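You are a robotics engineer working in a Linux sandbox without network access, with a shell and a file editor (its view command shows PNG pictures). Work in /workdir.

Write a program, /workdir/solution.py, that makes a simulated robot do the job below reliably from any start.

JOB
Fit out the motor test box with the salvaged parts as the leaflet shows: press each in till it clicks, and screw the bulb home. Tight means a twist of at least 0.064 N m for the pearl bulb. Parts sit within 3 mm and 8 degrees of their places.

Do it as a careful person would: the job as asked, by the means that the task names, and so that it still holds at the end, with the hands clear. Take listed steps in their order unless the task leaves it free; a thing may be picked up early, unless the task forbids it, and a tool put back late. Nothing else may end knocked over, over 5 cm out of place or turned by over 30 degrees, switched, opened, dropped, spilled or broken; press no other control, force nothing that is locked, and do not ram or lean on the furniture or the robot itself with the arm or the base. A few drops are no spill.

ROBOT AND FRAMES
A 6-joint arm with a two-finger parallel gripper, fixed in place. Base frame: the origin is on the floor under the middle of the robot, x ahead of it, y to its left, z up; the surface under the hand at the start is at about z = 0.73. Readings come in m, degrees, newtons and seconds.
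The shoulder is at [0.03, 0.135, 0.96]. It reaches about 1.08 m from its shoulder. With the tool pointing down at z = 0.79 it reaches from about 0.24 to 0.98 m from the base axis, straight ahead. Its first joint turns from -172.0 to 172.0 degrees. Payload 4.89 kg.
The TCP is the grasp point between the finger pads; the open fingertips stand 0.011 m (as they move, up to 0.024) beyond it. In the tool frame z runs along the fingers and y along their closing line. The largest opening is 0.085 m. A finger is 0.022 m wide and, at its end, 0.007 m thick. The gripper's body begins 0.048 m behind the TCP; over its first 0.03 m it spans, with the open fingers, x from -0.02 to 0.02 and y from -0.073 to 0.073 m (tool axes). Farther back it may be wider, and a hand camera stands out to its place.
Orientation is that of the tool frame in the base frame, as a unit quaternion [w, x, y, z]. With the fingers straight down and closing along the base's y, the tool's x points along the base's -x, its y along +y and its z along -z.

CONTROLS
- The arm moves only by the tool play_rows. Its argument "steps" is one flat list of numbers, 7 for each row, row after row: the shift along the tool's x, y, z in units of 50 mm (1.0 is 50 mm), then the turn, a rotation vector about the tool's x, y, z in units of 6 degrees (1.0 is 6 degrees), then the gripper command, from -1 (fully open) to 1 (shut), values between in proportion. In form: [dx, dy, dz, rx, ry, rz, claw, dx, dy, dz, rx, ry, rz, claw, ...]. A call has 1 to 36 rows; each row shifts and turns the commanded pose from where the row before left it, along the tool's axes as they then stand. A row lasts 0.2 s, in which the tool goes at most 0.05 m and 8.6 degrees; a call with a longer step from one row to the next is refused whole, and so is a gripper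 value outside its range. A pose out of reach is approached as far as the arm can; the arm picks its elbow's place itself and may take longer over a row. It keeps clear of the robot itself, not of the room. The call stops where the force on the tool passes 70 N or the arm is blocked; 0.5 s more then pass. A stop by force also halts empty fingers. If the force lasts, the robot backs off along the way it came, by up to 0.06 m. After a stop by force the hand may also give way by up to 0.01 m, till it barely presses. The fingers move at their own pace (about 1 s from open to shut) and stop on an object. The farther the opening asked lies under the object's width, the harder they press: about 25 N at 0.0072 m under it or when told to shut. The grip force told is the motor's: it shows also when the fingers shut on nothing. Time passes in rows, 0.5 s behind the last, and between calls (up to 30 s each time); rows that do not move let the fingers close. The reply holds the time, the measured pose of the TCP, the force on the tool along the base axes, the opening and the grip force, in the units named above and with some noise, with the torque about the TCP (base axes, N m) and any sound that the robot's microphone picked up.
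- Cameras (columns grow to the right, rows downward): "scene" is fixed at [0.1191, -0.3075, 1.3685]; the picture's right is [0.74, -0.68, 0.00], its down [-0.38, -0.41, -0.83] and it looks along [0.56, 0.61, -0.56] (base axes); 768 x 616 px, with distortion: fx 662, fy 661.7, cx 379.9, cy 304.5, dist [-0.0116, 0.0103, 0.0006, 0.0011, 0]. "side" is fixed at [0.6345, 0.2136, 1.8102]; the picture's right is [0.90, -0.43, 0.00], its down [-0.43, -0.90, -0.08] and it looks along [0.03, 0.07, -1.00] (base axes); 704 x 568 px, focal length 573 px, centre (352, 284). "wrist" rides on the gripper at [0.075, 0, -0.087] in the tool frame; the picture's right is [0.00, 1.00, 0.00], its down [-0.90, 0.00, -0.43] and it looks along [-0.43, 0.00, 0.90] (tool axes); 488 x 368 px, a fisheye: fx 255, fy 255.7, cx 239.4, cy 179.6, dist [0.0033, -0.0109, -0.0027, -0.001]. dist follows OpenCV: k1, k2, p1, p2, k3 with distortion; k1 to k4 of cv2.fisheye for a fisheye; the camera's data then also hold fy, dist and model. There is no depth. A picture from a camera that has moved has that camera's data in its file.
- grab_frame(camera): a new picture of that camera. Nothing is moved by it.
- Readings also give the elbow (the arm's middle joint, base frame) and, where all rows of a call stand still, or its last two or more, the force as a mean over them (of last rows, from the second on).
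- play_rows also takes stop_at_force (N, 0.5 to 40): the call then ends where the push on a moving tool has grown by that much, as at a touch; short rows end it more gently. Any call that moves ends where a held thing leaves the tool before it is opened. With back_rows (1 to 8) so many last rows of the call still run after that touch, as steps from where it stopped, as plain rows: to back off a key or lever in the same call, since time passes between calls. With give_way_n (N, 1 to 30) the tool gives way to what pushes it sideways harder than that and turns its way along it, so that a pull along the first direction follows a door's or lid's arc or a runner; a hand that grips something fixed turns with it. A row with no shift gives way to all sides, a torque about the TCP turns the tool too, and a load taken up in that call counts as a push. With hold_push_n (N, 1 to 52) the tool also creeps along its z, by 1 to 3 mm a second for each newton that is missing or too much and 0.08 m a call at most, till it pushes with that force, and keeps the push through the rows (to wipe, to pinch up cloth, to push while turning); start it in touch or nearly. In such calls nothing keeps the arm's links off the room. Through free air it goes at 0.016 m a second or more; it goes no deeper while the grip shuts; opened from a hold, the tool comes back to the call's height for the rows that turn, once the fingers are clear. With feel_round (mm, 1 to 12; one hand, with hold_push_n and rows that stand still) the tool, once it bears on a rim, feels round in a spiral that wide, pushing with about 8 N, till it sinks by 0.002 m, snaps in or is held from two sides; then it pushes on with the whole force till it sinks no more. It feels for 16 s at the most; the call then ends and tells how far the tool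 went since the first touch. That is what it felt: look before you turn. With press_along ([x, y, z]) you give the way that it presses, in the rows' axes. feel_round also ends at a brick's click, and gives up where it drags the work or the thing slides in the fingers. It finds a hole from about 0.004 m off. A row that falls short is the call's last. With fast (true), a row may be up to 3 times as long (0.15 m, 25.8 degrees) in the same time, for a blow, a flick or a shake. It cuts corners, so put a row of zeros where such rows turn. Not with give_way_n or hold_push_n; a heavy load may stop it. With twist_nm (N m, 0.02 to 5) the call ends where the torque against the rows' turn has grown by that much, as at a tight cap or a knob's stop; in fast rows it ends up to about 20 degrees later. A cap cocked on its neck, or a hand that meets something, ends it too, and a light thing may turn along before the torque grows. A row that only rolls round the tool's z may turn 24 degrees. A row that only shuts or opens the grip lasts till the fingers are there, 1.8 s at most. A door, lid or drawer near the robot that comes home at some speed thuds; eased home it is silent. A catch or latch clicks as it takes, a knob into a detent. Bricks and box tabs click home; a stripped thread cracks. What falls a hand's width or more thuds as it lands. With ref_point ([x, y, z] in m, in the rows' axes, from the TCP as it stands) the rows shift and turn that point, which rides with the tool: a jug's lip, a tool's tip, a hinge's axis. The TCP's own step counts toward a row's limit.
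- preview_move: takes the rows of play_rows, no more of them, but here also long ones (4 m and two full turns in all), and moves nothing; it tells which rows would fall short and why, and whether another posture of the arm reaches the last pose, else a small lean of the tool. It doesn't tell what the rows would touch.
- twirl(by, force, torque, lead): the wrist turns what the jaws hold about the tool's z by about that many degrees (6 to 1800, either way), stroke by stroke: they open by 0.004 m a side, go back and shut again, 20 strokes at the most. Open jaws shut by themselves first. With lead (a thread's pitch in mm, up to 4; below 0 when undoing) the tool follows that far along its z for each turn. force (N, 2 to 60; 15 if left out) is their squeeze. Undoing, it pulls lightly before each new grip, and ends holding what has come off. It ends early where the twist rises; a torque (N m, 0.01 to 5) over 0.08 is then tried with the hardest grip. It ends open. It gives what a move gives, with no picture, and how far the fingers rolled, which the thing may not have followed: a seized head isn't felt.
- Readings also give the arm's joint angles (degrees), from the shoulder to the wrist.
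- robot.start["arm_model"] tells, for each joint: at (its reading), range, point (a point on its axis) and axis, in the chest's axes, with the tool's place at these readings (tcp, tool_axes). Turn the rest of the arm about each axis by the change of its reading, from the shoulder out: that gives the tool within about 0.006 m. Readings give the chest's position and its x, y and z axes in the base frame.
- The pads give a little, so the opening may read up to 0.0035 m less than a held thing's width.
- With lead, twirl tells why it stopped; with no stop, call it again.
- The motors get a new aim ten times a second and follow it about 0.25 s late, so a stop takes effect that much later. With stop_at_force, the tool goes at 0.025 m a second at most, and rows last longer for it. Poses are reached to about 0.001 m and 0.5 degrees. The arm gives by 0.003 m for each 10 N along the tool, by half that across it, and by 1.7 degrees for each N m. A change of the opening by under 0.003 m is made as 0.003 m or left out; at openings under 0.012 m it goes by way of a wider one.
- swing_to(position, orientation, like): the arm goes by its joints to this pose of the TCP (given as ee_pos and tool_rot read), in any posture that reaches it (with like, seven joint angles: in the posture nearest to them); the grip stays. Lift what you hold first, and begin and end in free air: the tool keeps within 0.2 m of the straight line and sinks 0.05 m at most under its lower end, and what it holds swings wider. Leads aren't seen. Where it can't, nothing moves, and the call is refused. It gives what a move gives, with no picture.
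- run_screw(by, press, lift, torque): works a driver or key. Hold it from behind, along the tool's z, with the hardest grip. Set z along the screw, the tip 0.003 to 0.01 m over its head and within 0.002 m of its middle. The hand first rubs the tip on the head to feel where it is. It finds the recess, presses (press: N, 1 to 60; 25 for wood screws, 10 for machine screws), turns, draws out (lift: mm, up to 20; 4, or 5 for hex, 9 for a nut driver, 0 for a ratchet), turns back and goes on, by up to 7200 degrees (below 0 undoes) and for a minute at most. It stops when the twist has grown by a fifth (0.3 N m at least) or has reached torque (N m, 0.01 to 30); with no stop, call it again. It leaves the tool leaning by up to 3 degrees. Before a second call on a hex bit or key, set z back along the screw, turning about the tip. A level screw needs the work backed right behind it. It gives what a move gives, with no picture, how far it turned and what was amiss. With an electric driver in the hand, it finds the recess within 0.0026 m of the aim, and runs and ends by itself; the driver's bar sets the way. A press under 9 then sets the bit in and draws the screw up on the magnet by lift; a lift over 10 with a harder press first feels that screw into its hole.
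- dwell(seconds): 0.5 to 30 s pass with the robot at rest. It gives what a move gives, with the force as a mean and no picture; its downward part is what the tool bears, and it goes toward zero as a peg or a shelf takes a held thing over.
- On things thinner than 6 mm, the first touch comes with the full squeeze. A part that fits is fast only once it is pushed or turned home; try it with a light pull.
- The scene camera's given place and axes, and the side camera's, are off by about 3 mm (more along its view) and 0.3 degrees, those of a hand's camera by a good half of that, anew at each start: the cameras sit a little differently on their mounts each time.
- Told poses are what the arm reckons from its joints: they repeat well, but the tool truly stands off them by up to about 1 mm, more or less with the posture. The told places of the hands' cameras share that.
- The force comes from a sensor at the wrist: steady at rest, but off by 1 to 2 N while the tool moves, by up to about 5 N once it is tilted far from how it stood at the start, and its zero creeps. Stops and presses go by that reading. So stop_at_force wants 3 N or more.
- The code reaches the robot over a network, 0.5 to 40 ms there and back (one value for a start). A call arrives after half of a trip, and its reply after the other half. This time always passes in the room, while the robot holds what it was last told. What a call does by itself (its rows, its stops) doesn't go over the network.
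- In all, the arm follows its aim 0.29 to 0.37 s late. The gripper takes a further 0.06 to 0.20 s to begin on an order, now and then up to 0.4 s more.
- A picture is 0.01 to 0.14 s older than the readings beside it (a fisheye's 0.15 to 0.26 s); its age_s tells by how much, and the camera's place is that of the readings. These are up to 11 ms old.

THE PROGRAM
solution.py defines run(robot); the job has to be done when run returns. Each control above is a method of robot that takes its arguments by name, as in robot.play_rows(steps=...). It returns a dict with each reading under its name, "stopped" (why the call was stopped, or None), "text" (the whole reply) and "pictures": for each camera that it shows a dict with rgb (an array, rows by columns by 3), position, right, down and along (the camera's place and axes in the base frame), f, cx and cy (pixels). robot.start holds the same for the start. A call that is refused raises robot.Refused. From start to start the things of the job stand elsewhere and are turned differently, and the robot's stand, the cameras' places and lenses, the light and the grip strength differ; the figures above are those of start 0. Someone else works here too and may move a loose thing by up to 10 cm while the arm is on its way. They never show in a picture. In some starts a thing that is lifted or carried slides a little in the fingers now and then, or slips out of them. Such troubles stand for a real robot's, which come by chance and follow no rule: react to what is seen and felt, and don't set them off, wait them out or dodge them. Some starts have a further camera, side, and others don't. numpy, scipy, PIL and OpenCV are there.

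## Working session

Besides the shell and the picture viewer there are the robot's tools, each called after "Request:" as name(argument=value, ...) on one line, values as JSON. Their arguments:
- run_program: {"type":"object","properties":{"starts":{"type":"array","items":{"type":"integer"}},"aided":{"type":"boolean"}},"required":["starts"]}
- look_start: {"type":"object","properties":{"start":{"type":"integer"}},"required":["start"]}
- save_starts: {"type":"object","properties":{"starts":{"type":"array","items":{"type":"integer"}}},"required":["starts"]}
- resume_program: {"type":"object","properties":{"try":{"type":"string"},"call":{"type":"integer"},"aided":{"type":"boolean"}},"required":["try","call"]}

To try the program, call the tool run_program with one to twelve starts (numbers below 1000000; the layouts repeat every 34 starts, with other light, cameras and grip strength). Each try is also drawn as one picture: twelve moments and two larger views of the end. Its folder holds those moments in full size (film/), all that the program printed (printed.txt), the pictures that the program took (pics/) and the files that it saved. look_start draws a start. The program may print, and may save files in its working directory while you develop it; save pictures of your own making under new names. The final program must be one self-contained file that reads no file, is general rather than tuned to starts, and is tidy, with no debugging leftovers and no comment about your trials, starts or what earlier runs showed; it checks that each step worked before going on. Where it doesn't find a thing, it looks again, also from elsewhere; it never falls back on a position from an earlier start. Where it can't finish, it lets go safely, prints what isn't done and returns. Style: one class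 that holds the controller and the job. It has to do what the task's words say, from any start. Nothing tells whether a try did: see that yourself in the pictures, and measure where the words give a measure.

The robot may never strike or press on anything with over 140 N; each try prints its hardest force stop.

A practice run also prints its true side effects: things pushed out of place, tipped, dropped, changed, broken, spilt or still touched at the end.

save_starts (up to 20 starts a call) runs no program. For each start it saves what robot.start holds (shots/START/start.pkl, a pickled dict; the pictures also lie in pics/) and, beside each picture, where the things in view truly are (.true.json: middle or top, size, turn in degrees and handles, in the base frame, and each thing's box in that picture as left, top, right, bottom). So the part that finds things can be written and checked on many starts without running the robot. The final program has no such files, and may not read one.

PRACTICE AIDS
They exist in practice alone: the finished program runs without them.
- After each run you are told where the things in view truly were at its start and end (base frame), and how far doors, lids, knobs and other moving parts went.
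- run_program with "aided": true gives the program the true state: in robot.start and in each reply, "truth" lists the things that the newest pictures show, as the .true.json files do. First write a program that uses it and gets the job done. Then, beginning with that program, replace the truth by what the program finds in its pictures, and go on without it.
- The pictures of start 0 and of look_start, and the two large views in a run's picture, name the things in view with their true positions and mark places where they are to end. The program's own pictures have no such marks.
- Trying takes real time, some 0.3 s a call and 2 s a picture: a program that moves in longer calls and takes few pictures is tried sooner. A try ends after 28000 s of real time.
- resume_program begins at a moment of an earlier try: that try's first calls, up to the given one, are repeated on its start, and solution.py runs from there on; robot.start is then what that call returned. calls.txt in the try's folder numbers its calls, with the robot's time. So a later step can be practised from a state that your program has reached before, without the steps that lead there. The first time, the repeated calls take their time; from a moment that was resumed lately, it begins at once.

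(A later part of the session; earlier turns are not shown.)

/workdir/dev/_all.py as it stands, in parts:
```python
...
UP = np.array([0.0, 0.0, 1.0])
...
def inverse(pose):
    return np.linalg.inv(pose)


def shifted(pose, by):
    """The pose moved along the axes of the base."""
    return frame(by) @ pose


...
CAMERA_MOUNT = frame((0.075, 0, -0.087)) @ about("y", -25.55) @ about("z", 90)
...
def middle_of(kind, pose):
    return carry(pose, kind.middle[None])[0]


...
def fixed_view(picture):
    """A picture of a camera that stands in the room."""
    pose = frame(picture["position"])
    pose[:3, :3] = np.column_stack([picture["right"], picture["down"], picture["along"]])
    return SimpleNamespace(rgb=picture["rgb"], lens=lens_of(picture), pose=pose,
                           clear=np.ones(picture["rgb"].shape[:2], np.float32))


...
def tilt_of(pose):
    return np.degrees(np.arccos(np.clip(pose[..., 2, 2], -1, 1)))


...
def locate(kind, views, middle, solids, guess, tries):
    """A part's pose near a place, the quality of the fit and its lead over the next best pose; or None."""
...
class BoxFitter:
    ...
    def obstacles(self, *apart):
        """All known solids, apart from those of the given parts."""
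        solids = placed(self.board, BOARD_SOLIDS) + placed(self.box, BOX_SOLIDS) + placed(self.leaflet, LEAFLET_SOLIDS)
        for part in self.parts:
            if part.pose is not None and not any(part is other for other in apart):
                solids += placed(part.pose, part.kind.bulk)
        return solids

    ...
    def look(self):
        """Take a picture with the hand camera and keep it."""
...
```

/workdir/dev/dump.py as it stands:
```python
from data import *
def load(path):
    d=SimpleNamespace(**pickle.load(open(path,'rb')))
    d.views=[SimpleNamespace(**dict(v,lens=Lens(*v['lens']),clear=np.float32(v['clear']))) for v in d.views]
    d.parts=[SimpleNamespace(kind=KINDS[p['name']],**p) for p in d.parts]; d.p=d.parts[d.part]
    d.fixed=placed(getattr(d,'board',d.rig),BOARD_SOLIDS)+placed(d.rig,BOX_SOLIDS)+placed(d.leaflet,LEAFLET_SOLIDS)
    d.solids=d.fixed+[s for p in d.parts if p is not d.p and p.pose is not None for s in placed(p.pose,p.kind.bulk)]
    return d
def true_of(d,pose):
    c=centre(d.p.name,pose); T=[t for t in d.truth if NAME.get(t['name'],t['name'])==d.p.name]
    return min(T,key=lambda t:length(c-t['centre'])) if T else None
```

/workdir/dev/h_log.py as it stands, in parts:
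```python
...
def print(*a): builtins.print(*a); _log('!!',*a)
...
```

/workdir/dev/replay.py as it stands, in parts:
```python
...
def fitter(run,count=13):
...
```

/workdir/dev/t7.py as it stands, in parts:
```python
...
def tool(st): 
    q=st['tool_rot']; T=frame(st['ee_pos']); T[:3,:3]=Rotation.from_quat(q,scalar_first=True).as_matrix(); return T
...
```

Request:
run_program(starts=[169,160,161,136,137,138,139,140,141,142,143,144])

```text
start 169: the program ran to its end; ended at 911 s after 415 calls; force stops 0; side effects: none; picture: runs/045_start169/film.png
truly, at the start (base frame, m): porcelain fuse middle [0.558, -0.229, 0.752], turned -68.0 degrees; porcelain fuse middle [0.489, 0.192, 0.755], turned 4.0 degrees; porcelain fuse middle [0.804, -0.337, 0.752], turned -94.0 degrees; black relay middle [0.61, 0.185, 0.764], turned -90.0 degrees; blue relay middle [0.653, -0.306, 0.761], turned -141.0 degrees; grey capacitor middle [0.808, 0.223, 0.747], turned 50.0 degrees; yellow capacitor middle [0.774, -0.201, 0.753], turned 91.0 degrees; green pilot light middle [0.488, 0.115, 0.765], turned 175.0 degrees; red jumper link middle [0.575, 0.241, 0.76], turned -135.0 degrees; red jumper link middle [0.473, -0.028, 0.76], turned 100.0 degrees; pearl bulb middle [0.7, 0.185, 0.778], turned -90.0 degrees; motor test box middle [0.62, -0.03, 0.773], turned -90.0 degrees; fittings board middle [0.61, -0.03, 0.745], turned -90.0 degrees
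truly, at the end (base frame, m): porcelain fuse middle [0.616, 0.036, 0.799], turned -90.0 degrees; porcelain fuse middle [0.616, -0.02, 0.799], turned -90.0 degrees; porcelain fuse middle [0.616, 0.092, 0.8], turned 90.0 degrees; black relay middle [0.616, -0.085, 0.799], turned -90.0 degrees; blue relay middle [0.616, -0.152, 0.798], turned -90.0 degrees; grey capacitor middle [0.683, -0.01, 0.813], turned 91.0 degrees; yellow capacitor middle [0.683, -0.085, 0.807], turned -88.0 degrees; green pilot light middle [0.683, -0.152, 0.802], turned -90.0 degrees; red jumper link middle [0.553, 0.064, 0.797], turned 90.0 degrees; red jumper link middle [0.553, -0.118, 0.797], turned -90.0 degrees; pearl bulb middle [0.683, 0.075, 0.82], turned -90.0 degrees; motor test box middle [0.621, -0.03, 0.773], turned -90.0 degrees; fittings board middle [0.61, -0.03, 0.745], turned -90.0 degrees; leaflet middle [0.88, -0.03, 0.863], turned -90.0 degrees
All parts are home and the bulb is tight.

start 160: the program ran to its end; ended at 864 s after 415 calls; force stops 0; side effects: none; picture: runs/045_start160/film.png
truly, at the start (base frame, m): porcelain fuse middle [0.662, 0.081, 0.752], turned -110.0 degrees; porcelain fuse middle [0.544, 0.497, 0.742], turned 5.0 degrees; porcelain fuse middle [0.721, -0.02, 0.764], turned -77.0 degrees; black relay middle [0.678, 0.479, 0.762], turned 169.0 degrees; blue relay middle [0.846, -0.106, 0.742], turned 0.0 degrees; grey capacitor middle [0.674, 0.535, 0.776], turned -158.0 degrees; yellow capacitor middle [0.866, 0.077, 0.751], turned -102.0 degrees; green pilot light middle [0.588, 0.434, 0.765], turned -179.0 degrees; red jumper link middle [0.751, 0.573, 0.748], turned -56.0 degrees; red jumper link middle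 [0.63, -0.004, 0.76], turned 95.0 degrees; pearl bulb middle [0.8, 0.485, 0.778], turned -90.0 degrees
truly, at the end (base frame, m): porcelain fuse middle [0.716, 0.336, 0.8], turned -90.0 degrees; porcelain fuse middle [0.715, 0.392, 0.799], turned 90.0 degrees; porcelain fuse middle [0.716, 0.28, 0.799], turned -90.0 degrees; black relay middle [0.716, 0.215, 0.799], turned -90.0 degrees; blue relay middle [0.716, 0.148, 0.798], turned -90.0 degrees; grey capacitor middle [0.782, 0.29, 0.813], turned -90.0 degrees; yellow capacitor middle [0.782, 0.215, 0.807], turned -91.0 degrees; green pilot light middle [0.783, 0.148, 0.802], turned 90.0 degrees; red jumper link middle [0.652, 0.364, 0.797], turned 91.0 degrees; red jumper link middle [0.653, 0.182, 0.797], turned -90.0 degrees; pearl bulb middle [0.782, 0.375, 0.82], turned -90.0 degrees; motor test box middle [0.72, 0.27, 0.773], turned -90.0 degrees; fittings board middle [0.71, 0.27, 0.745], turned -90.0 degrees; leaflet middle [0.982, 0.277, 0.863], turned -89.0 degrees
All parts are home and the bulb is tight.

start 161: the program ran to its end; ended at 951 s after 446 calls; force stops 0; side effects: none; picture: runs/045_start161/film.png
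truly, at the start (base frame, m): porcelain fuse middle [0.677, 0.473, 0.743], turned -111.0 degrees; porcelain fuse middle [0.116, 0.532, 0.74], turned -116.0 degrees; porcelain fuse middle [0.722, 0.296, 0.752], turned -143.0 degrees; black relay middle [0.544, 0.616, 0.754], turned 47.0 degrees; blue relay middle [0.627, 0.271, 0.761], turned -154.0 degrees; grey capacitor middle [0.33, 0.824, 0.764], turned 73.0 degrees; yellow capacitor middle [0.599, 0.38, 0.755], turned -44.0 degrees; green pilot light middle [0.26, 0.505, 0.765], turned 160.0 degrees; red jumper link middle [0.267, 0.616, 0.76], turned -39.0 degrees; red jumper link middle [0.552, 0.235, 0.76], turned 46.0 degrees; pearl bulb middle [0.394, 0.713, 0.778], turned -81.0 degrees; motor test box middle [0.46, 0.488, 0.773], turned -45.0 degrees; fittings board middle [0.453, 0.481, 0.745], turned -45.0 degrees
truly, at the end (base frame, m): porcelain fuse middle [0.37, 0.571, 0.799], turned 135.0 degrees; porcelain fuse middle [0.449, 0.492, 0.8], turned -45.0 degrees; porcelain fuse middle [0.41, 0.531, 0.799], turned -45.0 degrees; black relay middle [0.495, 0.446, 0.799], turned -45.0 degrees; blue relay middle [0.543, 0.398, 0.798], turned -45.0 degrees; grey capacitor middle [0.49, 0.546, 0.813], turned 137.0 degrees; yellow capacitor middle [0.543, 0.493, 0.807], turned -45.0 degrees; green pilot light middle [0.59, 0.446, 0.802], turned 135.0 degrees; red jumper link middle [0.345, 0.507, 0.797], turned -45.0 degrees; red jumper link middle [0.474, 0.378, 0.797], turned -45.0 degrees; pearl bulb middle [0.43, 0.606, 0.82], turned -37.0 degrees; motor test box middle [0.46, 0.488, 0.773], turned -45.0 degrees; fittings board middle [0.453, 0.481, 0.745], turned -45.0 degrees; leaflet middle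 [0.644, 0.672, 0.863], turned -45.0 degrees
All parts are home and the bulb is tight.

start 136: the program ran to its end; ended at 845 s after 396 calls; force stops 0; side effects: none; picture: runs/045_start136/film.png
truly, at the start (base frame, m): porcelain fuse middle [0.817, 0.062, 0.741], turned -3.0 degrees; porcelain fuse middle [0.479, 0.613, 0.752], turned -131.0 degrees; porcelain fuse middle [0.811, -0.037, 0.75], turned 12.0 degrees; black relay middle [0.707, 0.473, 0.756], turned 25.0 degrees; blue relay middle [0.742, -0.086, 0.742], turned -4.0 degrees; grey capacitor middle [0.705, 0.574, 0.776], turned -144.0 degrees; yellow capacitor middle [0.679, 0.088, 0.768], turned 60.0 degrees; green pilot light middle [0.551, 0.532, 0.757], turned -9.0 degrees; red jumper link middle [0.635, 0.634, 0.736], turned 24.0 degrees; red jumper link middle [0.476, 0.07, 0.748], turned -57.0 degrees; pearl bulb middle [0.75, 0.485, 0.778], turned -90.0 degrees
truly, at the end (base frame, m): porcelain fuse middle [0.665, 0.28, 0.8], turned 90.0 degrees; porcelain fuse middle [0.665, 0.392, 0.799], turned 90.0 degrees; porcelain fuse middle [0.665, 0.336, 0.799], turned 90.0 degrees; black relay middle [0.665, 0.215, 0.799], turned -90.0 degrees; blue relay middle [0.665, 0.148, 0.798], turned -90.0 degrees; grey capacitor middle [0.732, 0.29, 0.813], turned 89.0 degrees; yellow capacitor middle [0.732, 0.215, 0.807], turned -92.0 degrees; green pilot light middle [0.732, 0.149, 0.802], turned 90.0 degrees; red jumper link middle [0.602, 0.364, 0.797], turned 89.0 degrees; red jumper link middle [0.602, 0.182, 0.797], turned -90.0 degrees; pearl bulb middle [0.732, 0.375, 0.82], turned -90.0 degrees; motor test box middle [0.67, 0.27, 0.773], turned -90.0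 degrees; fittings board middle [0.66, 0.27, 0.745], turned -90.0 degrees; leaflet middle [0.928, 0.353, 0.863], turned -93.0 degrees
All parts are home and the bulb is tight.

start 137: the program ran to its end; ended at 1019 s after 466 calls; force stops 0; side effects: none; picture: runs/045_start137/film.png
truly, at the start (base frame, m): porcelain fuse middle [0.66, -0.163, 0.752], turned -24.0 degrees; porcelain fuse middle [0.435, 0.283, 0.74], turned 176.0 degrees; porcelain fuse middle [0.645, -0.272, 0.75], turned 88.0 degrees; black relay middle [0.602, 0.26, 0.763], turned -115.0 degrees; blue relay middle [0.569, -0.228, 0.761], turned 14.0 degrees; grey capacitor middle [0.567, 0.408, 0.764], turned -143.0 degrees; yellow capacitor middle [0.7, -0.145, 0.772], turned 0.0 degrees; green pilot light middle [0.42, 0.251, 0.753], turned 57.0 degrees; red jumper link middle [0.797, 0.381, 0.736], turned -68.0 degrees; red jumper link middle [0.489, -0.018, 0.76], turned -80.0 degrees; pearl bulb middle [0.7, 0.285, 0.778], turned -90.0 degrees
truly, at the end (base frame, m): porcelain fuse middle [0.615, 0.136, 0.8], turned 90.0 degrees; porcelain fuse middle [0.615, 0.08, 0.799], turned -90.0 degrees; porcelain fuse middle [0.615, 0.192, 0.799], turned -90.0 degrees; black relay middle [0.615, 0.015, 0.799], turned -90.0 degrees; blue relay middle [0.616, -0.052, 0.798], turned -90.0 degrees; grey capacitor middle [0.682, 0.09, 0.813], turned 89.0 degrees; yellow capacitor middle [0.682, 0.015, 0.807], turned -90.0 degrees; green pilot light middle [0.683, -0.052, 0.802], turned -90.0 degrees; red jumper link middle [0.553, -0.018, 0.797], turned -90.0 degrees; red jumper link middle [0.552, 0.164, 0.797], turned 90.0 degrees; pearl bulb middle [0.682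, 0.175, 0.82], turned -90.0 degrees; motor test box middle [0.62, 0.07, 0.773], turned -90.0 degrees; fittings board middle [0.61, 0.07, 0.745], turned -90.0 degrees; leaflet middle [0.875, 0.081, 0.863], turned -91.0 degrees
All parts are home and the bulb is tight.

start 138: the program ran to its end; ended at 860 s after 407 calls; force stops 0; side effects: none; picture: runs/045_start138/film.png
truly, at the start (base frame, m): porcelain fuse middle [0.648, -0.181, 0.752], turned 127.0 degrees; porcelain fuse middle [0.457, 0.159, 0.75], turned -173.0 degrees; porcelain fuse middle [0.572, -0.263, 0.75], turned -89.0 degrees; black relay middle [0.651, 0.271, 0.756], turned -86.0 degrees; blue relay middle [0.769, -0.265, 0.749], turned -9.0 degrees; grey capacitor middle [0.769, 0.392, 0.764], turned 131.0 degrees; yellow capacitor middle [0.752, -0.135, 0.77], turned 55.0 degrees; green pilot light middle [0.485, 0.28, 0.765], turned 57.0 degrees; red jumper link middle [0.806, 0.369, 0.736], turned -109.0 degrees; red jumper link middle [0.436, -0.127, 0.748], turned 23.0 degrees; pearl bulb middle [0.7, 0.285, 0.778], turned -90.0 degrees
truly, at the end (base frame, m): porcelain fuse middle [0.615, 0.136, 0.8], turned 90.0 degrees; porcelain fuse middle [0.615, 0.08, 0.799], turned 90.0 degrees; porcelain fuse middle [0.615, 0.192, 0.799], turned -90.0 degrees; black relay middle [0.615, 0.015, 0.799], turned -90.0 degrees; blue relay middle [0.615, -0.052, 0.798], turned -90.0 degrees; grey capacitor middle [0.682, 0.09, 0.813], turned 89.0 degrees; yellow capacitor middle [0.682, 0.015, 0.807], turned 88.0 degrees; green pilot light middle [0.682, -0.052, 0.802], turned 90.0 degrees; red jumper link middle [0.552, -0.018, 0.797], turned -90.0 degrees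; red jumper link middle [0.552, 0.164, 0.797], turned -90.0 degrees; pearl bulb middle [0.682, 0.175, 0.82], turned -90.0 degrees; motor test box middle [0.62, 0.07, 0.773], turned -90.0 degrees; fittings board middle [0.61, 0.07, 0.745], turned -90.0 degrees; leaflet middle [0.88, 0.07, 0.863], turned -90.0 degrees
All parts are home and the bulb is tight.

start 139: the program ran to its end; ended at 861 s after 393 calls; force stops 0; side effects: none; picture: runs/045_start139/film.png
truly, at the start (base frame, m): porcelain fuse middle [0.562, 0.094, 0.752], turned 171.0 degrees; porcelain fuse middle [0.435, 0.503, 0.74], turned 3.0 degrees; porcelain fuse middle [0.766, 0.088, 0.748], turned -168.0 degrees; black relay middle [0.61, 0.535, 0.764], turned -90.0 degrees; blue relay middle [0.645, 0.041, 0.761], turned 120.0 degrees; grey capacitor middle [0.539, 0.571, 0.759], turned 90.0 degrees; yellow capacitor middle [0.7, 0.105, 0.772], turned 0.0 degrees; green pilot light middle [0.413, 0.355, 0.742], turned -67.0 degrees; red jumper link middle [0.656, 0.622, 0.748], turned 135.0 degrees; red jumper link middle [0.455, 0.116, 0.748], turned 92.0 degrees; pearl bulb middle [0.7, 0.535, 0.778], turned -90.0 degrees
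truly, at the end (base frame, m): porcelain fuse middle [0.615, 0.442, 0.8], turned 90.0 degrees; porcelain fuse middle [0.615, 0.386, 0.799], turned -90.0 degrees; porcelain fuse middle [0.615, 0.33, 0.799], turned 90.0 degrees; black relay middle [0.615, 0.265, 0.799], turned -90.0 degrees; blue relay middle [0.615, 0.198, 0.798], turned -90.0 degrees; grey capacitor middle [0.682, 0.34, 0.813], turned 90.0 degrees; yellow capacitor middle [0.682, 0.265, 0.807], turned -90.0 degrees; green pilot light middle [0.682, 0.198, 0.802], turned -90.0 degrees; red jumper link middle [0.552, 0.414, 0.797], turned -89.0 degrees; red jumper link middle [0.552, 0.232, 0.797], turned -90.0 degrees; pearl bulb middle [0.682, 0.425, 0.82], turned -90.0 degrees; motor test box middle [0.62, 0.32, 0.773], turned -90.0 degrees; fittings board middle [0.61, 0.32, 0.745], turned -90.0 degrees; leaflet middle [0.878, 0.291, 0.863], turned -88.0 degrees
All parts are home and the bulb is tight.

start 140: the program ran to its end; ended at 867 s after 411 calls; force stops 0; side effects: none; picture: runs/045_start140/film.png
truly, at the start (base frame, m): porcelain fuse middle [0.61, 0.155, 0.764], turned -90.0 degrees; porcelain fuse middle [0.615, 0.728, 0.75], turned 66.0 degrees; porcelain fuse middle [0.783, 0.128, 0.74], turned 13.0 degrees; black relay middle [0.61, 0.585, 0.764], turned -90.0 degrees; blue relay middle [0.686, 0.031, 0.749], turned -22.0 degrees; grey capacitor middle [0.769, 0.69, 0.764], turned 107.0 degrees; yellow capacitor middle [0.7, 0.155, 0.772], turned 0.0 degrees; green pilot light middle [0.477, 0.412, 0.765], turned 100.0 degrees; red jumper link middle [0.69, 0.625, 0.748], turned 0.0 degrees; red jumper link middle [0.445, 0.255, 0.748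], turned -131.0 degrees; pearl bulb middle [0.663, 0.576, 0.778], turned 87.0 degrees
truly, at the end (base frame, m): porcelain fuse middle [0.616, 0.436, 0.799], turned -90.0 degrees; porcelain fuse middle [0.615, 0.38, 0.799], turned -90.0 degrees; porcelain fuse middle [0.615, 0.492, 0.8], turned 90.0 degrees; black relay middle [0.615, 0.315, 0.799], turned -90.0 degrees; blue relay middle [0.615, 0.248, 0.798], turned -91.0 degrees; grey capacitor middle [0.682, 0.39, 0.813], turned 91.0 degrees; yellow capacitor middle [0.683, 0.315, 0.807], turned -90.0 degrees; green pilot light middle [0.682, 0.248, 0.802], turned 90.0 degrees; red jumper link middle [0.552, 0.282, 0.797], turned 90.0 degrees; red jumper link middle [0.552, 0.464, 0.797], turned 90.0 degrees; pearl bulb middle [0.682, 0.475, 0.82], turned 86.0 degrees; motor test box middle [0.62, 0.37, 0.773], turned -90.0 degrees; fittings board middle [0.61, 0.37, 0.745], turned -90.0 degrees; leaflet middle [0.878, 0.381, 0.863], turned -91.0 degrees
All parts are home and the bulb is tight.

start 141: the program ran to its end; ended at 1024 s after 514 calls; force stops 0; side effects: none; picture: runs/045_start141/film.png
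truly, at the start (base frame, m): porcelain fuse middle [0.554, -0.315, 0.752], turned -82.0 degrees; porcelain fuse middle [0.483, 0.021, 0.752], turned 93.0 degrees; porcelain fuse middle [0.768, -0.441, 0.75], turned -19.0 degrees; black relay middle [0.637, 0.061, 0.763], turned -176.0 degrees; blue relay middle [0.626, -0.384, 0.753], turned 76.0 degrees; grey capacitor middle [0.54, 0.127, 0.759], turned -77.0 degrees; yellow capacitor middle [0.656, -0.346, 0.76], turned -153.0 degrees; green pilot light middle [0.422, 0.075, 0.753], turned 32.0 degrees; red jumper link middle [0.597, 0.202, 0.748], turned 173.0 degrees; red jumper link middle [0.482, -0.379, 0.76], turned -126.0 degrees; pearl bulb middle [0.7, 0.085, 0.778], turned -90.0 degrees; motor test box middle [0.62, -0.13, 0.773], turned -90.0 degrees; fittings board middle [0.61, -0.13, 0.745], turned -90.0 degrees
truly, at the end (base frame, m): porcelain fuse middle [0.615, -0.063, 0.799], turned -90.0 degrees; porcelain fuse middle [0.615, -0.119, 0.8], turned 90.0 degrees; porcelain fuse middle [0.614, -0.007, 0.799], turned -90.0 degrees; black relay middle [0.616, -0.184, 0.799], turned -90.0 degrees; blue relay middle [0.616, -0.251, 0.798], turned -90.0 degrees; grey capacitor middle [0.682, -0.108, 0.813], turned -91.0 degrees; yellow capacitor middle [0.683, -0.183, 0.807], turned -91.0 degrees; green pilot light middle [0.683, -0.25, 0.802], turned 90.0 degrees; red jumper link middle [0.552, -0.035, 0.797], turned 90.0 degrees; red jumper link middle [0.553, -0.217, 0.797], turned 90.0 degrees; pearl bulb middle [0.682, -0.023, 0.82], turned -90.0 degrees; motor test box middle [0.62, -0.129, 0.773], turned -90.0 degrees; fittings board middle [0.61, -0.13, 0.745], turned -90.0 degrees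; leaflet middle [0.869, -0.095, 0.863], turned -90.0 degrees
pilot light: it has moved
bulb: it did not come up freely
All parts are home and the bulb is tight.

start 142: the program ran to its end; ended at 876 s after 414 calls; force stops 0; side effects: none; picture: runs/045_start142/film.png
truly, at the start (base frame, m): porcelain fuse middle [0.557, -0.149, 0.752], turned -3.0 degrees; porcelain fuse middle [0.496, 0.206, 0.752], turned 7.0 degrees; porcelain fuse middle [0.558, -0.265, 0.741], turned 90.0 degrees; black relay middle [0.563, 0.263, 0.762], turned -113.0 degrees; blue relay middle [0.659, -0.193, 0.754], turned -14.0 degrees; grey capacitor middle [0.719, 0.449, 0.747], turned 173.0 degrees; yellow capacitor middle [0.729, -0.131, 0.77], turned -114.0 degrees; green pilot light middle [0.553, 0.321, 0.765], turned 34.0 degrees; red jumper link middle [0.628, 0.33, 0.76], turned 14.0 degrees; red jumper link middle [0.438, -0.169, 0.736], turned 119.0 degrees; pearl bulb middle [0.7, 0.285, 0.778], turned -90.0 degrees; motor test box middle [0.62, 0.07, 0.773], turned -90.0 degrees; fittings board middle [0.61, 0.07, 0.745], turned -90.0 degrees
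truly, at the end (base frame, m): porcelain fuse middle [0.615, 0.08, 0.8], turned 90.0 degrees; porcelain fuse middle [0.616, 0.136, 0.8], turned 90.0 degrees; porcelain fuse middle [0.616, 0.192, 0.799], turned -90.0 degrees; black relay middle [0.616, 0.015, 0.799], turned -90.0 degrees; blue relay middle [0.616, -0.052, 0.798], turned -91.0 degrees; grey capacitor middle [0.683, 0.09, 0.813], turned -90.0 degrees; yellow capacitor middle [0.683, 0.015, 0.807], turned 88.0 degrees; green pilot light middle [0.683, -0.052, 0.802], turned -90.0 degrees; red jumper link middle [0.553, 0.164, 0.797], turned -90.0 degrees; red jumper link middle [0.553, -0.018, 0.797], turned -90.0 degrees; pearl bulb middle [0.683, 0.175, 0.82], turned -90.0 degrees; motor test box middle [0.621, 0.07, 0.773], turned -90.0 degrees; fittings board middle [0.61, 0.07, 0.745], turned -90.0 degrees; leaflet middle [0.873, 0.084, 0.863], turned -90.0 degrees
fuse: it has moved
All parts are home and the bulb is tight.

start 143: the program ran to its end; ended at 962 s after 449 calls; force stops 0; side effects: none; picture: runs/045_start143/film.png
truly, at the start (base frame, m): porcelain fuse middle [0.597, 0.089, 0.752], turned 90.0 degrees; porcelain fuse middle [0.469, 0.282, 0.752], turned 80.0 degrees; porcelain fuse middle [0.682, 0.019, 0.752], turned 96.0 degrees; black relay middle [0.649, 0.475, 0.756], turned -106.0 degrees; blue relay middle [0.81, 0.004, 0.742], turned 84.0 degrees; grey capacitor middle [0.61, 0.591, 0.776], turned 0.0 degrees; yellow capacitor middle [0.663, 0.079, 0.77], turned 7.0 degrees; green pilot light middle [0.56, 0.52, 0.754], turned -95.0 degrees; red jumper link middle [0.755, 0.597, 0.748], turned 163.0 degrees; red jumper link middle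 [0.559, -0.001, 0.76], turned -72.0 degrees; pearl bulb middle [0.7, 0.485, 0.778], turned -90.0 degrees
truly, at the end (base frame, m): porcelain fuse middle [0.615, 0.281, 0.799], turned -90.0 degrees; porcelain fuse middle [0.615, 0.337, 0.799], turned -90.0 degrees; porcelain fuse middle [0.615, 0.393, 0.799], turned -90.0 degrees; black relay middle [0.615, 0.216, 0.799], turned -90.0 degrees; blue relay middle [0.615, 0.149, 0.798], turned -90.0 degrees; grey capacitor middle [0.682, 0.291, 0.813], turned -90.0 degrees; yellow capacitor middle [0.682, 0.216, 0.807], turned -92.0 degrees; green pilot light middle [0.682, 0.149, 0.802], turned -90.0 degrees; red jumper link middle [0.552, 0.365, 0.797], turned 90.0 degrees; red jumper link middle [0.552, 0.183, 0.797], turned -90.0 degrees; pearl bulb middle [0.682, 0.376, 0.82], turned -90.0 degrees; motor test box middle [0.62, 0.271, 0.773], turned -90.0 degrees; fittings board middle [0.61, 0.27, 0.745], turned -90.0 degrees; leaflet middle [0.874, 0.265, 0.863], turned -91.0 degrees
All parts are home and the bulb is tight.

start 144: the program ran to its end; ended at 967 s after 464 calls; force stops 0; side effects: none; picture: runs/045_start144/film.png
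truly, at the start (base frame, m): porcelain fuse middle [0.61, 0.155, 0.764], turned -90.0 degrees; porcelain fuse middle [0.448, 0.567, 0.741], turned -163.0 degrees; porcelain fuse middle [0.725, 0.037, 0.75], turned 77.0 degrees; black relay middle [0.572, 0.593, 0.762], turned 114.0 degrees; blue relay middle [0.673, 0.122, 0.761], turned 35.0 degrees; grey capacitor middle [0.673, 0.726, 0.747], turned 25.0 degrees; yellow capacitor middle [0.751, 0.197, 0.77], turned -129.0 degrees; green pilot light middle [0.42, 0.627, 0.753], turned -132.0 degrees; red jumper link middle [0.595, 0.686, 0.761], turned 95.0 degrees; red jumper link middle [0.521, 0.064, 0.76], turned 113.0 degrees; pearl bulb middle [0.7, 0.585, 0.778], turned -90.0 degrees; motor test box middle [0.62, 0.37, 0.773], turned -90.0 degrees; fittings board middle [0.61, 0.37, 0.745], turned -90.0 degrees
truly, at the end (base frame, m): porcelain fuse middle [0.616, 0.437, 0.799], turned -90.0 degrees; porcelain fuse middle [0.616, 0.381, 0.799], turned -90.0 degrees; porcelain fuse middle [0.616, 0.493, 0.799], turned -90.0 degrees; black relay middle [0.616, 0.316, 0.799], turned -90.0 degrees; blue relay middle [0.616, 0.249, 0.798], turned -90.0 degrees; grey capacitor middle [0.683, 0.391, 0.813], turned -90.0 degrees; yellow capacitor middle [0.683, 0.316, 0.807], turned 91.0 degrees; green pilot light middle [0.683, 0.249, 0.802], turned 90.0 degrees; red jumper link middle [0.553, 0.465, 0.797], turned -90.0 degrees; red jumper link middle [0.553, 0.283, 0.797], turned 90.0 degrees; pearl bulb middle [0.683, 0.476, 0.82], turned -90.0 degrees; motor test box middle [0.621, 0.371, 0.773], turned -90.0 degrees; fittings board middle [0.61, 0.37, 0.745], turned -90.0 degrees; leaflet middle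 [0.88, 0.37, 0.863], turned -90.0 degrees
yellow capacitor: it did not go into its socket
All parts are home and the bulb is tight.
```

```bash
cd /workdir && cp solution.py solution_045.py; tail -110 runs/045_start141/calls.txt | tr '\n' ';'; ls runs/045_start141 runs/045_start141/pics | tail -50 | tr '\n' ' '; cat dev/crop.py
```

```text
405 806.2 s play_rows;406 811.5 s play_rows;407 813.9 s play_rows;408 875.3 s twirl;409 877.6 s play_rows;410 878.4 s play_rows;411 879.2 s play_rows;412 880.1 s play_rows;413 880.9 s play_rows;414 881.7 s play_rows;415 882.5 s play_rows;416 883.4 s play_rows;417 884.2 s play_rows;418 885.0 s play_rows;419 885.9 s play_rows;420 886.7 s play_rows;421 887.5 s play_rows;422 888.3 s play_rows;423 889.2 s play_rows;424 890.0 s play_rows;425 890.8 s play_rows;426 891.6 s play_rows;427 892.5 s play_rows;428 893.3 s play_rows;429 894.1 s play_rows;430 894.9 s play_rows;431 895.8 s play_rows;432 896.6 s play_rows;433 897.4 s play_rows;434 898.2 s play_rows;435 899.1 s play_rows;436 899.9 s play_rows;437 900.7 s play_rows;438 902.0 s play_rows;439 903.4 s play_rows;440 904.6 s play_rows;441 906.1 s play_rows;442 906.1 s grab_frame;443 909.0 s play_rows;444 909.0 s grab_frame;445 912.8 s play_rows;446 912.8 s grab_frame;447 918.3 s play_rows;448 926.0 s play_rows;449 926.0 s grab_frame;450 928.5 s play_rows;451 930.5 s play_rows;452 931.7 s play_rows;453 932.7 s play_rows;454 934.1 s play_rows;455 935.4 s play_rows;456 936.8 s play_rows;457 938.2 s play_rows;458 939.4 s play_rows;459 940.9 s play_rows;460 941.9 s play_rows;461 943.5 s play_rows;462 945.0 s play_rows;463 947.4 s play_rows;464 948.7 s play_rows;465 952.9 s play_rows;466 954.0 s play_rows;467 954.0 s grab_frame;468 957.2 s play_rows;469 958.3 s play_rows;470 958.3 s grab_frame;471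 961.8 s play_rows;472 961.8 s grab_frame;473 965.3 s play_rows;474 965.3 s grab_frame;475 967.5 s play_rows;476 967.6 s grab_frame;477 971.3 s play_rows;478 971.3 s grab_frame;479 975.4 s play_rows;480 975.5 s grab_frame;481 977.8 s play_rows;482 979.0 s play_rows;483 982.5 s play_rows;484 984.9 s play_rows;485 998.0 s twirl;486 1000.0 s play_rows;487 1000.9 s play_rows;488 1001.7 s play_rows;489 1002.5 s play_rows;490 1003.4 s play_rows;491 1004.2 s play_rows;492 1005.0 s play_rows;493 1005.9 s play_rows;494 1006.7 s play_rows;495 1007.5 s play_rows;496 1008.3 s play_rows;497 1009.1 s play_rows;498 1010.0 s play_rows;499 1010.8 s play_rows;500 1011.6 s play_rows;501 1012.5 s play_rows;502 1013.3 s play_rows;503 1014.1 s play_rows;504 1014.9 s play_rows;505 1015.8 s play_rows;506 1016.6 s play_rows;507 1017.4 s play_rows;508 1018.2 s play_rows;509 1019.1 s play_rows;510 1019.9 s play_rows;511 1021.3 s play_rows;512 1022.8 s play_rows;513 1022.8 s grab_frame;514 1024.5 s play_rows;401_wrist.json 401_wrist.png 403_wrist.json 403_wrist.png 407_wrist.json 407_wrist.png 412_wrist.json 412_wrist.png 422_wrist.json 422_wrist.png 427_wrist.json 427_wrist.png 429_wrist.json 429_wrist.png 431_wrist.json 431_wrist.png 434_wrist.json 434_wrist.png 439_wrist.json 439_wrist.png 446_wrist.json 446_wrist.png 448_wrist.json 448_wrist.png 451_wrist.json 451_wrist.png 490_wrist.json 490_wrist.png 492_wrist.json 492_wrist.png 494_wrist.json 494_wrist.png 498_wrist.json 498_wrist.png 516_wrist.json 516_wrist.png 519_wrist.json 519_wrist.png 521_wrist.json 521_wrist.png 523_wrist.json 523_wrist.png 525_wrist.json 525_wrist.png 527_wrist.json 527_wrist.png 530_wrist.json 530_wrist.png 563_wrist.json 563_wrist.png """crop.py RUNDIR x y z t0 t1 [half_m]: contact sheet of the wrist pictures that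 show a point"""
import sys,json,glob,os,re,numpy as np,cv2
run=sys.argv[1]; P=np.array(list(map(float,sys.argv[2:5]))); t0,t1=map(float,sys.argv[5:7]); H=float(sys.argv[7]) if len(sys.argv)>7 else .1
T={int(l.split()[0]):float(l.split()[1]) for l in open(run+'/calls.txt') if l[0].isdigit()}
tiles=[]
for f in sorted(glob.glob(run+'/pics/*_wrist.json')):
    n=int(os.path.basename(f).split('_')[0]); t=T.get(n,0)
    if not t0<=t<=t1: continue
    d=json.load(open(f)); R=np.array([d['right'],d['down'],d['along']]); e=np.array(d['position'])
    a=(P-e)/np.linalg.norm(P-e)
    if a@R[2]<np.cos(.95): continue
    r=np.cross(a,[0,0,1.]); r/=np.linalg.norm(r); dn=np.cross(a,r); s=np.linspace(-H,H,240)
    pl=(P+s[:,None]*r+s[:,None,None]*dn-e)@R.T; rad=np.hypot(pl[...,0],pl[...,1])+1e-9; th=np.arctan2(rad,pl[...,2])
    px=(pl[...,:2]*(th/rad)[...,None]*d['f']+(d['cx'],d['cy'])).astype(np.float32)
    im=cv2.imread(f[:-4]+'png')
    if not(0<px[120,120,1]<im.shape[0]): continue
    tile=cv2.remap(im,px,None,cv2.INTER_CUBIC); cv2.putText(tile,'%d %.0fs'%(n,t),(3,14),0,.5,(0,255,255),1); tiles.append(tile)
print(len(tiles))
if len(tiles)>20: tiles=[tiles[i] for i in np.linspace(0,len(tiles)-1,20).astype(int)]
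while len(tiles)%5: tiles.append(tiles[0]*0)
cv2.imwrite('/tmp/sheet.png',np.vstack([np.hstack(tiles[i:i+5]) for i in range(0,len(tiles),5)]))
```

View /workdir/runs/045_start141/film.png

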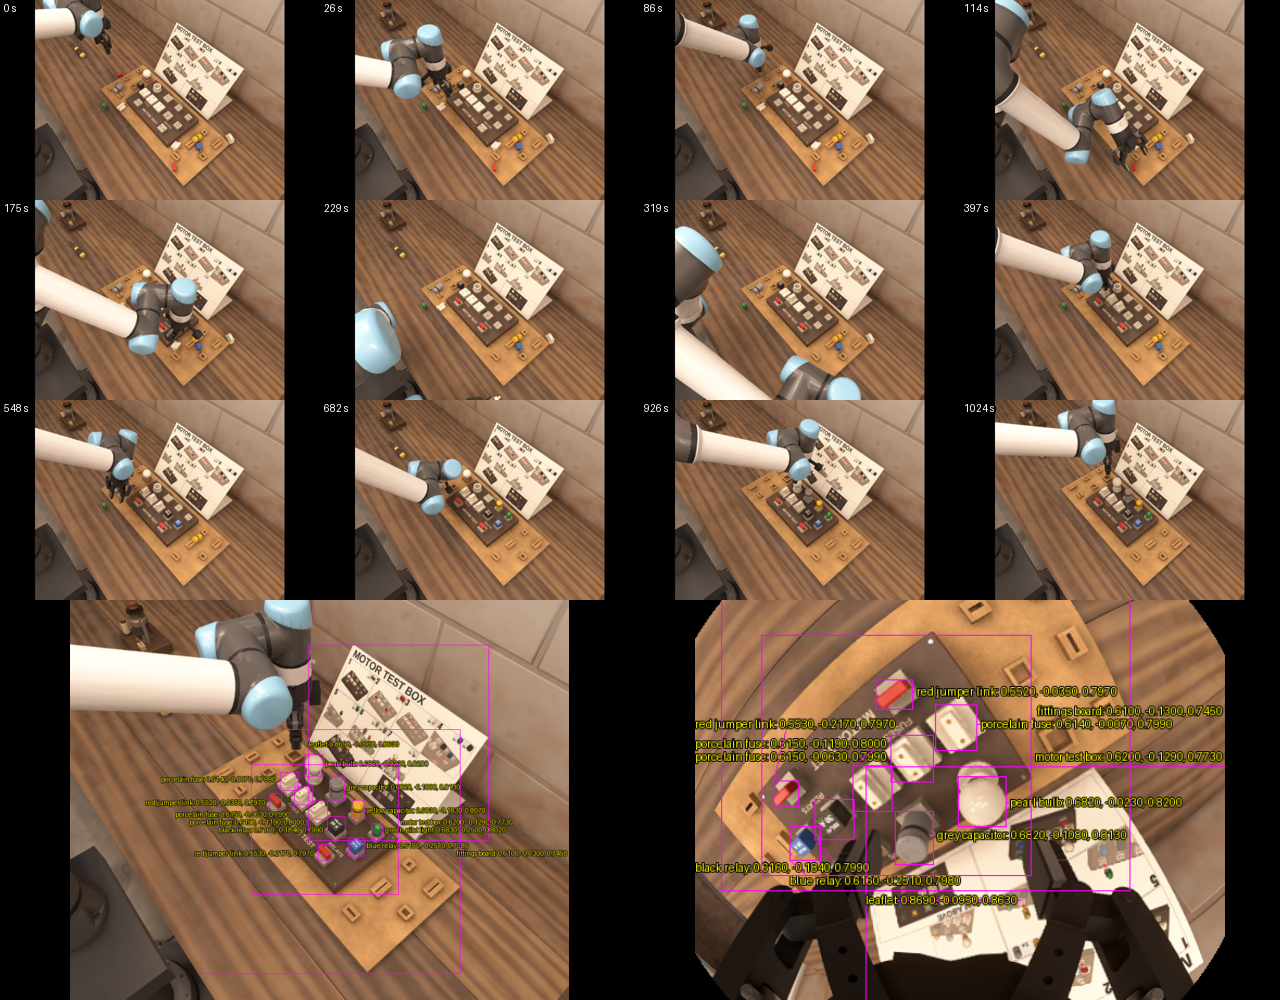

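```bash
cd /workdir && cat dev/replay.py dev/t50.py; sed -n '/^def locate/,/^def glance_in_hand/p' src/40_parts.py
```

```text
"""rebuild the initial views of any run from its pics"""
from dump import *
import json,os
def pics(run,cam='wrist'):
    for f in sorted(glob.glob(run+'/pics/*_%s.json'%cam),key=lambda f:int(os.path.basename(f).split('_')[0])):
        yield dict(json.load(open(f)),rgb=cv2.imread(f[:-4]+'png')[...,::-1].copy())
def fitter(run,count=13):
    P=pics(run); start=dict(ee_pos=(0,0,1),tool_rot=(0,0,1,0),opening=.085,ft_force=0,ft_torque=0,pictures=dict(wrist=next(P)))
    for c in('scene','side'):
        for p in pics(run,c): start['pictures'][c]=p; break
    cur=[None]
    f=BoxFitter(SimpleNamespace(start=start,Refused=KeyError,grab_frame=lambda camera:dict(pictures=dict(wrist=cur[0]))))
    def look_from(tool=None):
        cur[0]=next(P); f.tool=fixed_view(cur[0]).pose@inverse(CAMERA_MOUNT); f.tool[:3,:3]=Rotation.from_matrix(f.tool[:3,:3]).as_matrix(); f.look()
    f.look_from=look_from; f.find_box(); return f
from replay import *
import sys
old=locate
def spy(kind,views,middle,*a):
    f=old(kind,views,middle,*a); n=[k for k in KINDS if KINDS[k] is kind][0]
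    print('  ',n,middle.round(3),f and (centre(n,f.pose).round(3),'q%.2f tilt %.0f unrest %.1f'%(f.quality,tilt(f.pose),1000*unrest(kind,f.pose,a[0]))))
    return f
S.locate=spy
np.set_printoptions(precision=3)
for run in sys.argv[1:]:
    f=fitter('runs/'+run); f.spot_missing(POOR_FIT); print(run,[p.name for p in f.parts if p.pose is None])
def locate(kind, views, middle, solids, guess, tries):
    """A part's pose near a place, the quality of the fit and its lead over the next best pose; or None."""
    patches = patches_round(kind, views, middle, solids)
    if len(patches) < 2:
        return None
    fits = []
    for pose in ([] if guess is None else [guess]) + rough_poses(kind, patches[:4], middle, tries):
        fits.append(refine(kind, kind.body, pose, patches, (5, 4, 3, 2, 2, 1.5)))
        best = max(fits, key=lambda fit: fit.found)
        if len(fits) >= 5 and best.quality > SURE_FIT:
            break
    poses = np.vstack([twins(kind, best.pose), [best.pose]])
    misfit = np.array([unrest(kind, pose, solids) for pose in poses])
    fits = [refine(kind, kind.body, pose, patches, (2.5, 2, 1.5, 1.5)) for pose in poses[misfit < misfit.min() + 0.004]]
    spins = about("z", np.arange(0, 180, 5) if kind.round and not kind.screws else [0])
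    choices = [(fit, pose) for fit in fits for pose in fit.pose @ spins]
    poses = np.array([pose for _, pose in choices])
    merits = (np.array([merit(kind, fit, pose, patches) for fit, pose in choices])
              - np.repeat([10 * unrest(kind, fit.pose, solids) / MM for fit in fits], len(spins)))
    best = refine(kind, kind.bulk, poses[merits.argmax()], patches, (1.5, 1, 1))
    if tilt_of(best.pose) < (10 if kind.screws else 3):
        middle = middle_of(kind, best.pose)
        best.pose = frame(middle, np.degrees(np.cross(best.pose[:3, 2], UP))) @ shifted(best.pose, -middle)
    rivals = np.where(difference(kind, poses, best.pose) > 14, merits, merits.max() - 100)
    best.lead = merits.max() - rivals.max()
    return best


def survey(names, views, board, solids):
    """Find as many of the named parts as the views show beside the known solids: (name, fit) for each."""
    points, votes = colour_votes(views, board, solids)
    found = []
    for name in sorted(names, key=lambda name: (KINDS[name].colour in ("pale", "dark"), -KINDS[name].middle[2])):
        kind, fits = KINDS[name], []
        for rise, middle in product((0, 0.012), blobs(points, votes[kind.colour])):  # A shadow draws a blob down.
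            if fit := locate(kind, views, middle + rise * UP, solids, None, 15):
                fit.quality -= 30 * max(unrest(kind, fit.pose, solids) - 0.001, 0)
                fits.append(fit)
                if fit.quality > GOOD_FIT:
                    break
        best = max(fits, key=lambda fit: fit.quality, default=None)
        if best and best.quality > POOR_FIT:
            found.append((name, best))
            solids = solids + placed(best.pose, kind.body)
            votes[kind.colour] *= gaps(points, solids[-len(kind.body):]) > 0.007
    return found


def apart_by(kind, pose, other):
    return length(carry(pose, kind.points) - carry(other, kind.points)).mean()


def glance(kind, view, pose, solids):
    """Fit a part near the pose where it should lie, in one picture."""
    patch = cut_patch(view, middle_of(kind, pose), solids, kind.colours)
    fit = refine(kind, kind.bulk, pose, [patch], (5, 4, 3, 2, 1.5, 1.5), np.diag([3, 3, 3, 1, 1, 1]))
    fit.shift = apart_by(kind, fit.pose, pose)
    return fit


def glance_in_hand(kind, view, pose, opening, solids):
```

```bash
cd /workdir && export OMP_NUM_THREADS=1 OPENBLAS_NUM_THREADS=1 && cat > dev/t58.py <<'E'
from replay import *
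run='runs/045_start141'
f=fitter(run)
for p in f.parts[:-1]: p.pose=f.box@p.socket
b=f.parts[-1]
def use(ns):
    f.views=[]
    for n in ns:
        g=run+'/pics/%03d_wrist'%n; pic=dict(json.load(open(g+'.json')),rgb=cv2.imread(g+'.png')[...,::-1].copy())
        f.robot.grab_frame=lambda camera:dict(pictures=dict(wrist=pic))
        f.tool=fixed_view(pic).pose@inverse(CAMERA_MOUNT); f.tool[:3,:3]=Rotation.from_matrix(f.tool[:3,:3]).as_matrix(); f.look()
for ns,dz in(((446,448,451),0),((490,492,494),-.0065),((525,527,530),-.0065)):
    use(ns); s=f.box@b.socket; g=shifted(s,dz*UP)
    fit=locate(b.kind,f.views,middle_of(b.kind,g),f.obstacles(b),g,40)
    o=inverse(s)@fit.pose; G=b.kind.body[0].pose
    print(ns,fit.quality,fit.lead,o[:3,3]*1000,tilt_of(o),(o@G-G)[:3,3]*1000)
E
python3 dev/t58.py; grep -h -A3 "== bulb" runs/04[01]*/log.txt runs/031*/log.txt runs/023*/log.txt| grep measure | awk '$0~/ 6[0-9.]*\]| 5[0-9.]*\]/' | cut -c1-150 | head -40
```

```text
(446, 448, 451) 0.5602550799107119 34.83830515253726 [0.2698 0.0305 1.2939] 1.7075472925031877e-06 [0.2698 0.0305 1.2939]
(490, 492, 494) 0.5674789378554429 25.668448840358963 [-7.3269 13.2222 -3.7267] 17.52048089765047 [ 0.2728  0.2292 -6.0463]
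(525, 527, 530) 0.5977225267463718 12.655591022271011 [-0.7498  1.7101 -5.8426] 0.004675939538028689 [-0.7478  1.7136 -5.8426]
[408 836 p99]   measure 3 views q0.53 lead 33 at [ 62.  105.1  62.1] ERR [-0.1  0.7 -1. ] tilt 0/0 yaw 0
[393 823 p104]   measure 3 views q0.56 lead 28 at [ 61.8 105.1  62.4] ERR [ 1.  -1.2 -0.4] tilt 0/0 yaw -1
[543 1151 p129]   measure 3 views q0.55 lead 7 at [ 62.  104.8  55.1] ERR [ 0.7 -0.  -0.8] tilt 0/0 yaw -7
[443 918 p108]   measure 3 views q0.49 lead 15 at [ 62.2 104.7  54.8] ERR [-0.3 -0.1 -0.7] tilt 0/0 yaw 2
[302 608 p82]   measure 3 views q0.51 lead 29 at [ 62.3 105.3  61.8] ERR [ 0.1  0.4 -0.9] tilt 0/0 yaw 1
[361 759 p96]   measure 3 views q0.55 lead 30 at [ 62.3 105.1  62.1] ERR [ 0.3 -0.5 -0.5] tilt 0/0 yaw 0
[382 808 p95]   measure 3 views q0.58 lead 33 at [ 61.9 105.2  62.4] ERR [ 0.9 -0.5 -0.8] tilt 0/0 yaw 54
[627 1327 p160]   measure 3 views q0.51 lead 34 at [ 61.7 104.8  61.9] ERR [-0.3  0.2 -1. ] tilt 0/0 yaw 0
[664 1436 p163]   measure 3 views q0.48 lead 19 at [ 62.1 105.3  54.4] ERR [-0.6 -0.3 -0.5] tilt 0/0 yaw -6
[387 788 p108]   measure 3 views q0.47 lead 25 at [ 62.3 105.4  61.7] ERR [ 0.1 -0.3 -1.3] tilt 0/0 yaw -1
[448 877 p133]   measure 3 views q0.53 lead 33 at [ 61.9 105.3  62.2] ERR [ 0.2 -0.1 -1. ] tilt 0/0 yaw -1
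[555 1266 p174]   measure 3 views q0.56 lead 23 at [ 62.6 105.4  61.8] ERR [-0.3 -0.7 -0.6] tilt 0/0 yaw 66
[383 779 p115]   measure 3 views q0.52 lead 21 at [ 62.2 104.7  61.9] ERR [-0.5  0.3 -0.6] tilt 0/0 yaw 52
[420 886 p118]   measure 3 views q0.52 lead 16 at [ 62.2 105.1  54.6] ERR [-0.2  0.1 -0.3] tilt 0/0 yaw 8
[449 878 p117]   measure 3 views q0.43 lead 22 at [ 62.6 104.9  61.7] ERR [ 0.3 -0.1 -0.6] tilt 0/0 yaw 85
[334 683 p89]   measure 3 views q0.57 lead 31 at [ 62.2 104.8  62.2] ERR [ 0.9  0.2 -1.5] tilt 0/0 yaw -2
[321 646 p89]   measure 3 views q0.54 lead 23 at [ 62.1 105.6  62.2] ERR [ 0.  -0.8 -0.7] tilt 0/0 yaw -83
[428 829 p120]   measure 3 views q0.58 lead 37 at [ 62.1 105.   62.2] ERR [-0.9  0.4 -1.1] tilt 0/0 yaw 1
[464 931 p123]   measure 3 views q0.51 lead 12 at [ 61.6 105.2  55.2] ERR [-0.4  0.2 -1.1] tilt 0/0 yaw 1
[477 959 p138]   measure 3 views q0.53 lead 33 at [ 61.9 105.1  62.6] ERR [ 1.  -0.2 -1.6] tilt 0/0 yaw 0
[371 722 p104]   measure 3 views q0.57 lead 18 at [ 62.3 105.3  62.4] ERR [-0.  -0.3 -1.6] tilt 0/0 yaw -1
[410 828 p107]   measure 3 views q0.59 lead 2 at [ 62.1 105.1  55.1] ERR [ 0.3 -0.1 -1.3] tilt 0/0 yaw -2
[306 630 p86]   measure 3 views q0.54 lead 35 at [ 61.8 105.3  62.3] ERR [ 0.5  0.3 -0.3] tilt 0/0 yaw -0
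[332 698 p89]   measure 3 views q0.53 lead 26 at [ 61.7 105.5  62.1] ERR [ 0.4  0.4 -0.4] tilt 0/0 yaw 0
[443 940 p124]   measure 3 views q0.47 lead 28 at [ 62.5 105.3  61.8] ERR [-0.2 -0.6 -0.6] tilt 0/0 yaw 11
[444 914 p132]   measure 3 views q0.56 lead 38 at [ 61.5 105.2  62.4] ERR [-0.4 -0.3 -1.4] tilt 0/0 yaw -0
[363 730 p98]   measure 3 views q0.54 lead 9 at [ 62.7 105.2  61.7] ERR [-0.1 -1.1 -0.5] tilt 0/0 yaw -1
[342 745 p97]   measure 3 views q0.59 lead 29 at [ 61.8 105.3  62.3] ERR [-0.   0.6 -0.7] tilt 0/0 yaw 7
[380 751 p114]   measure 3 views q0.53 lead 33 at [ 61.7 105.   62.4] ERR [-0.4 -0.5 -1.3] tilt 0/0 yaw -14
[359 722 p100]   measure 3 views q0.51 lead 19 at [ 62.  104.9  61.9] ERR [ 0.1 -0.4 -0.3] tilt 0/0 yaw 0
```

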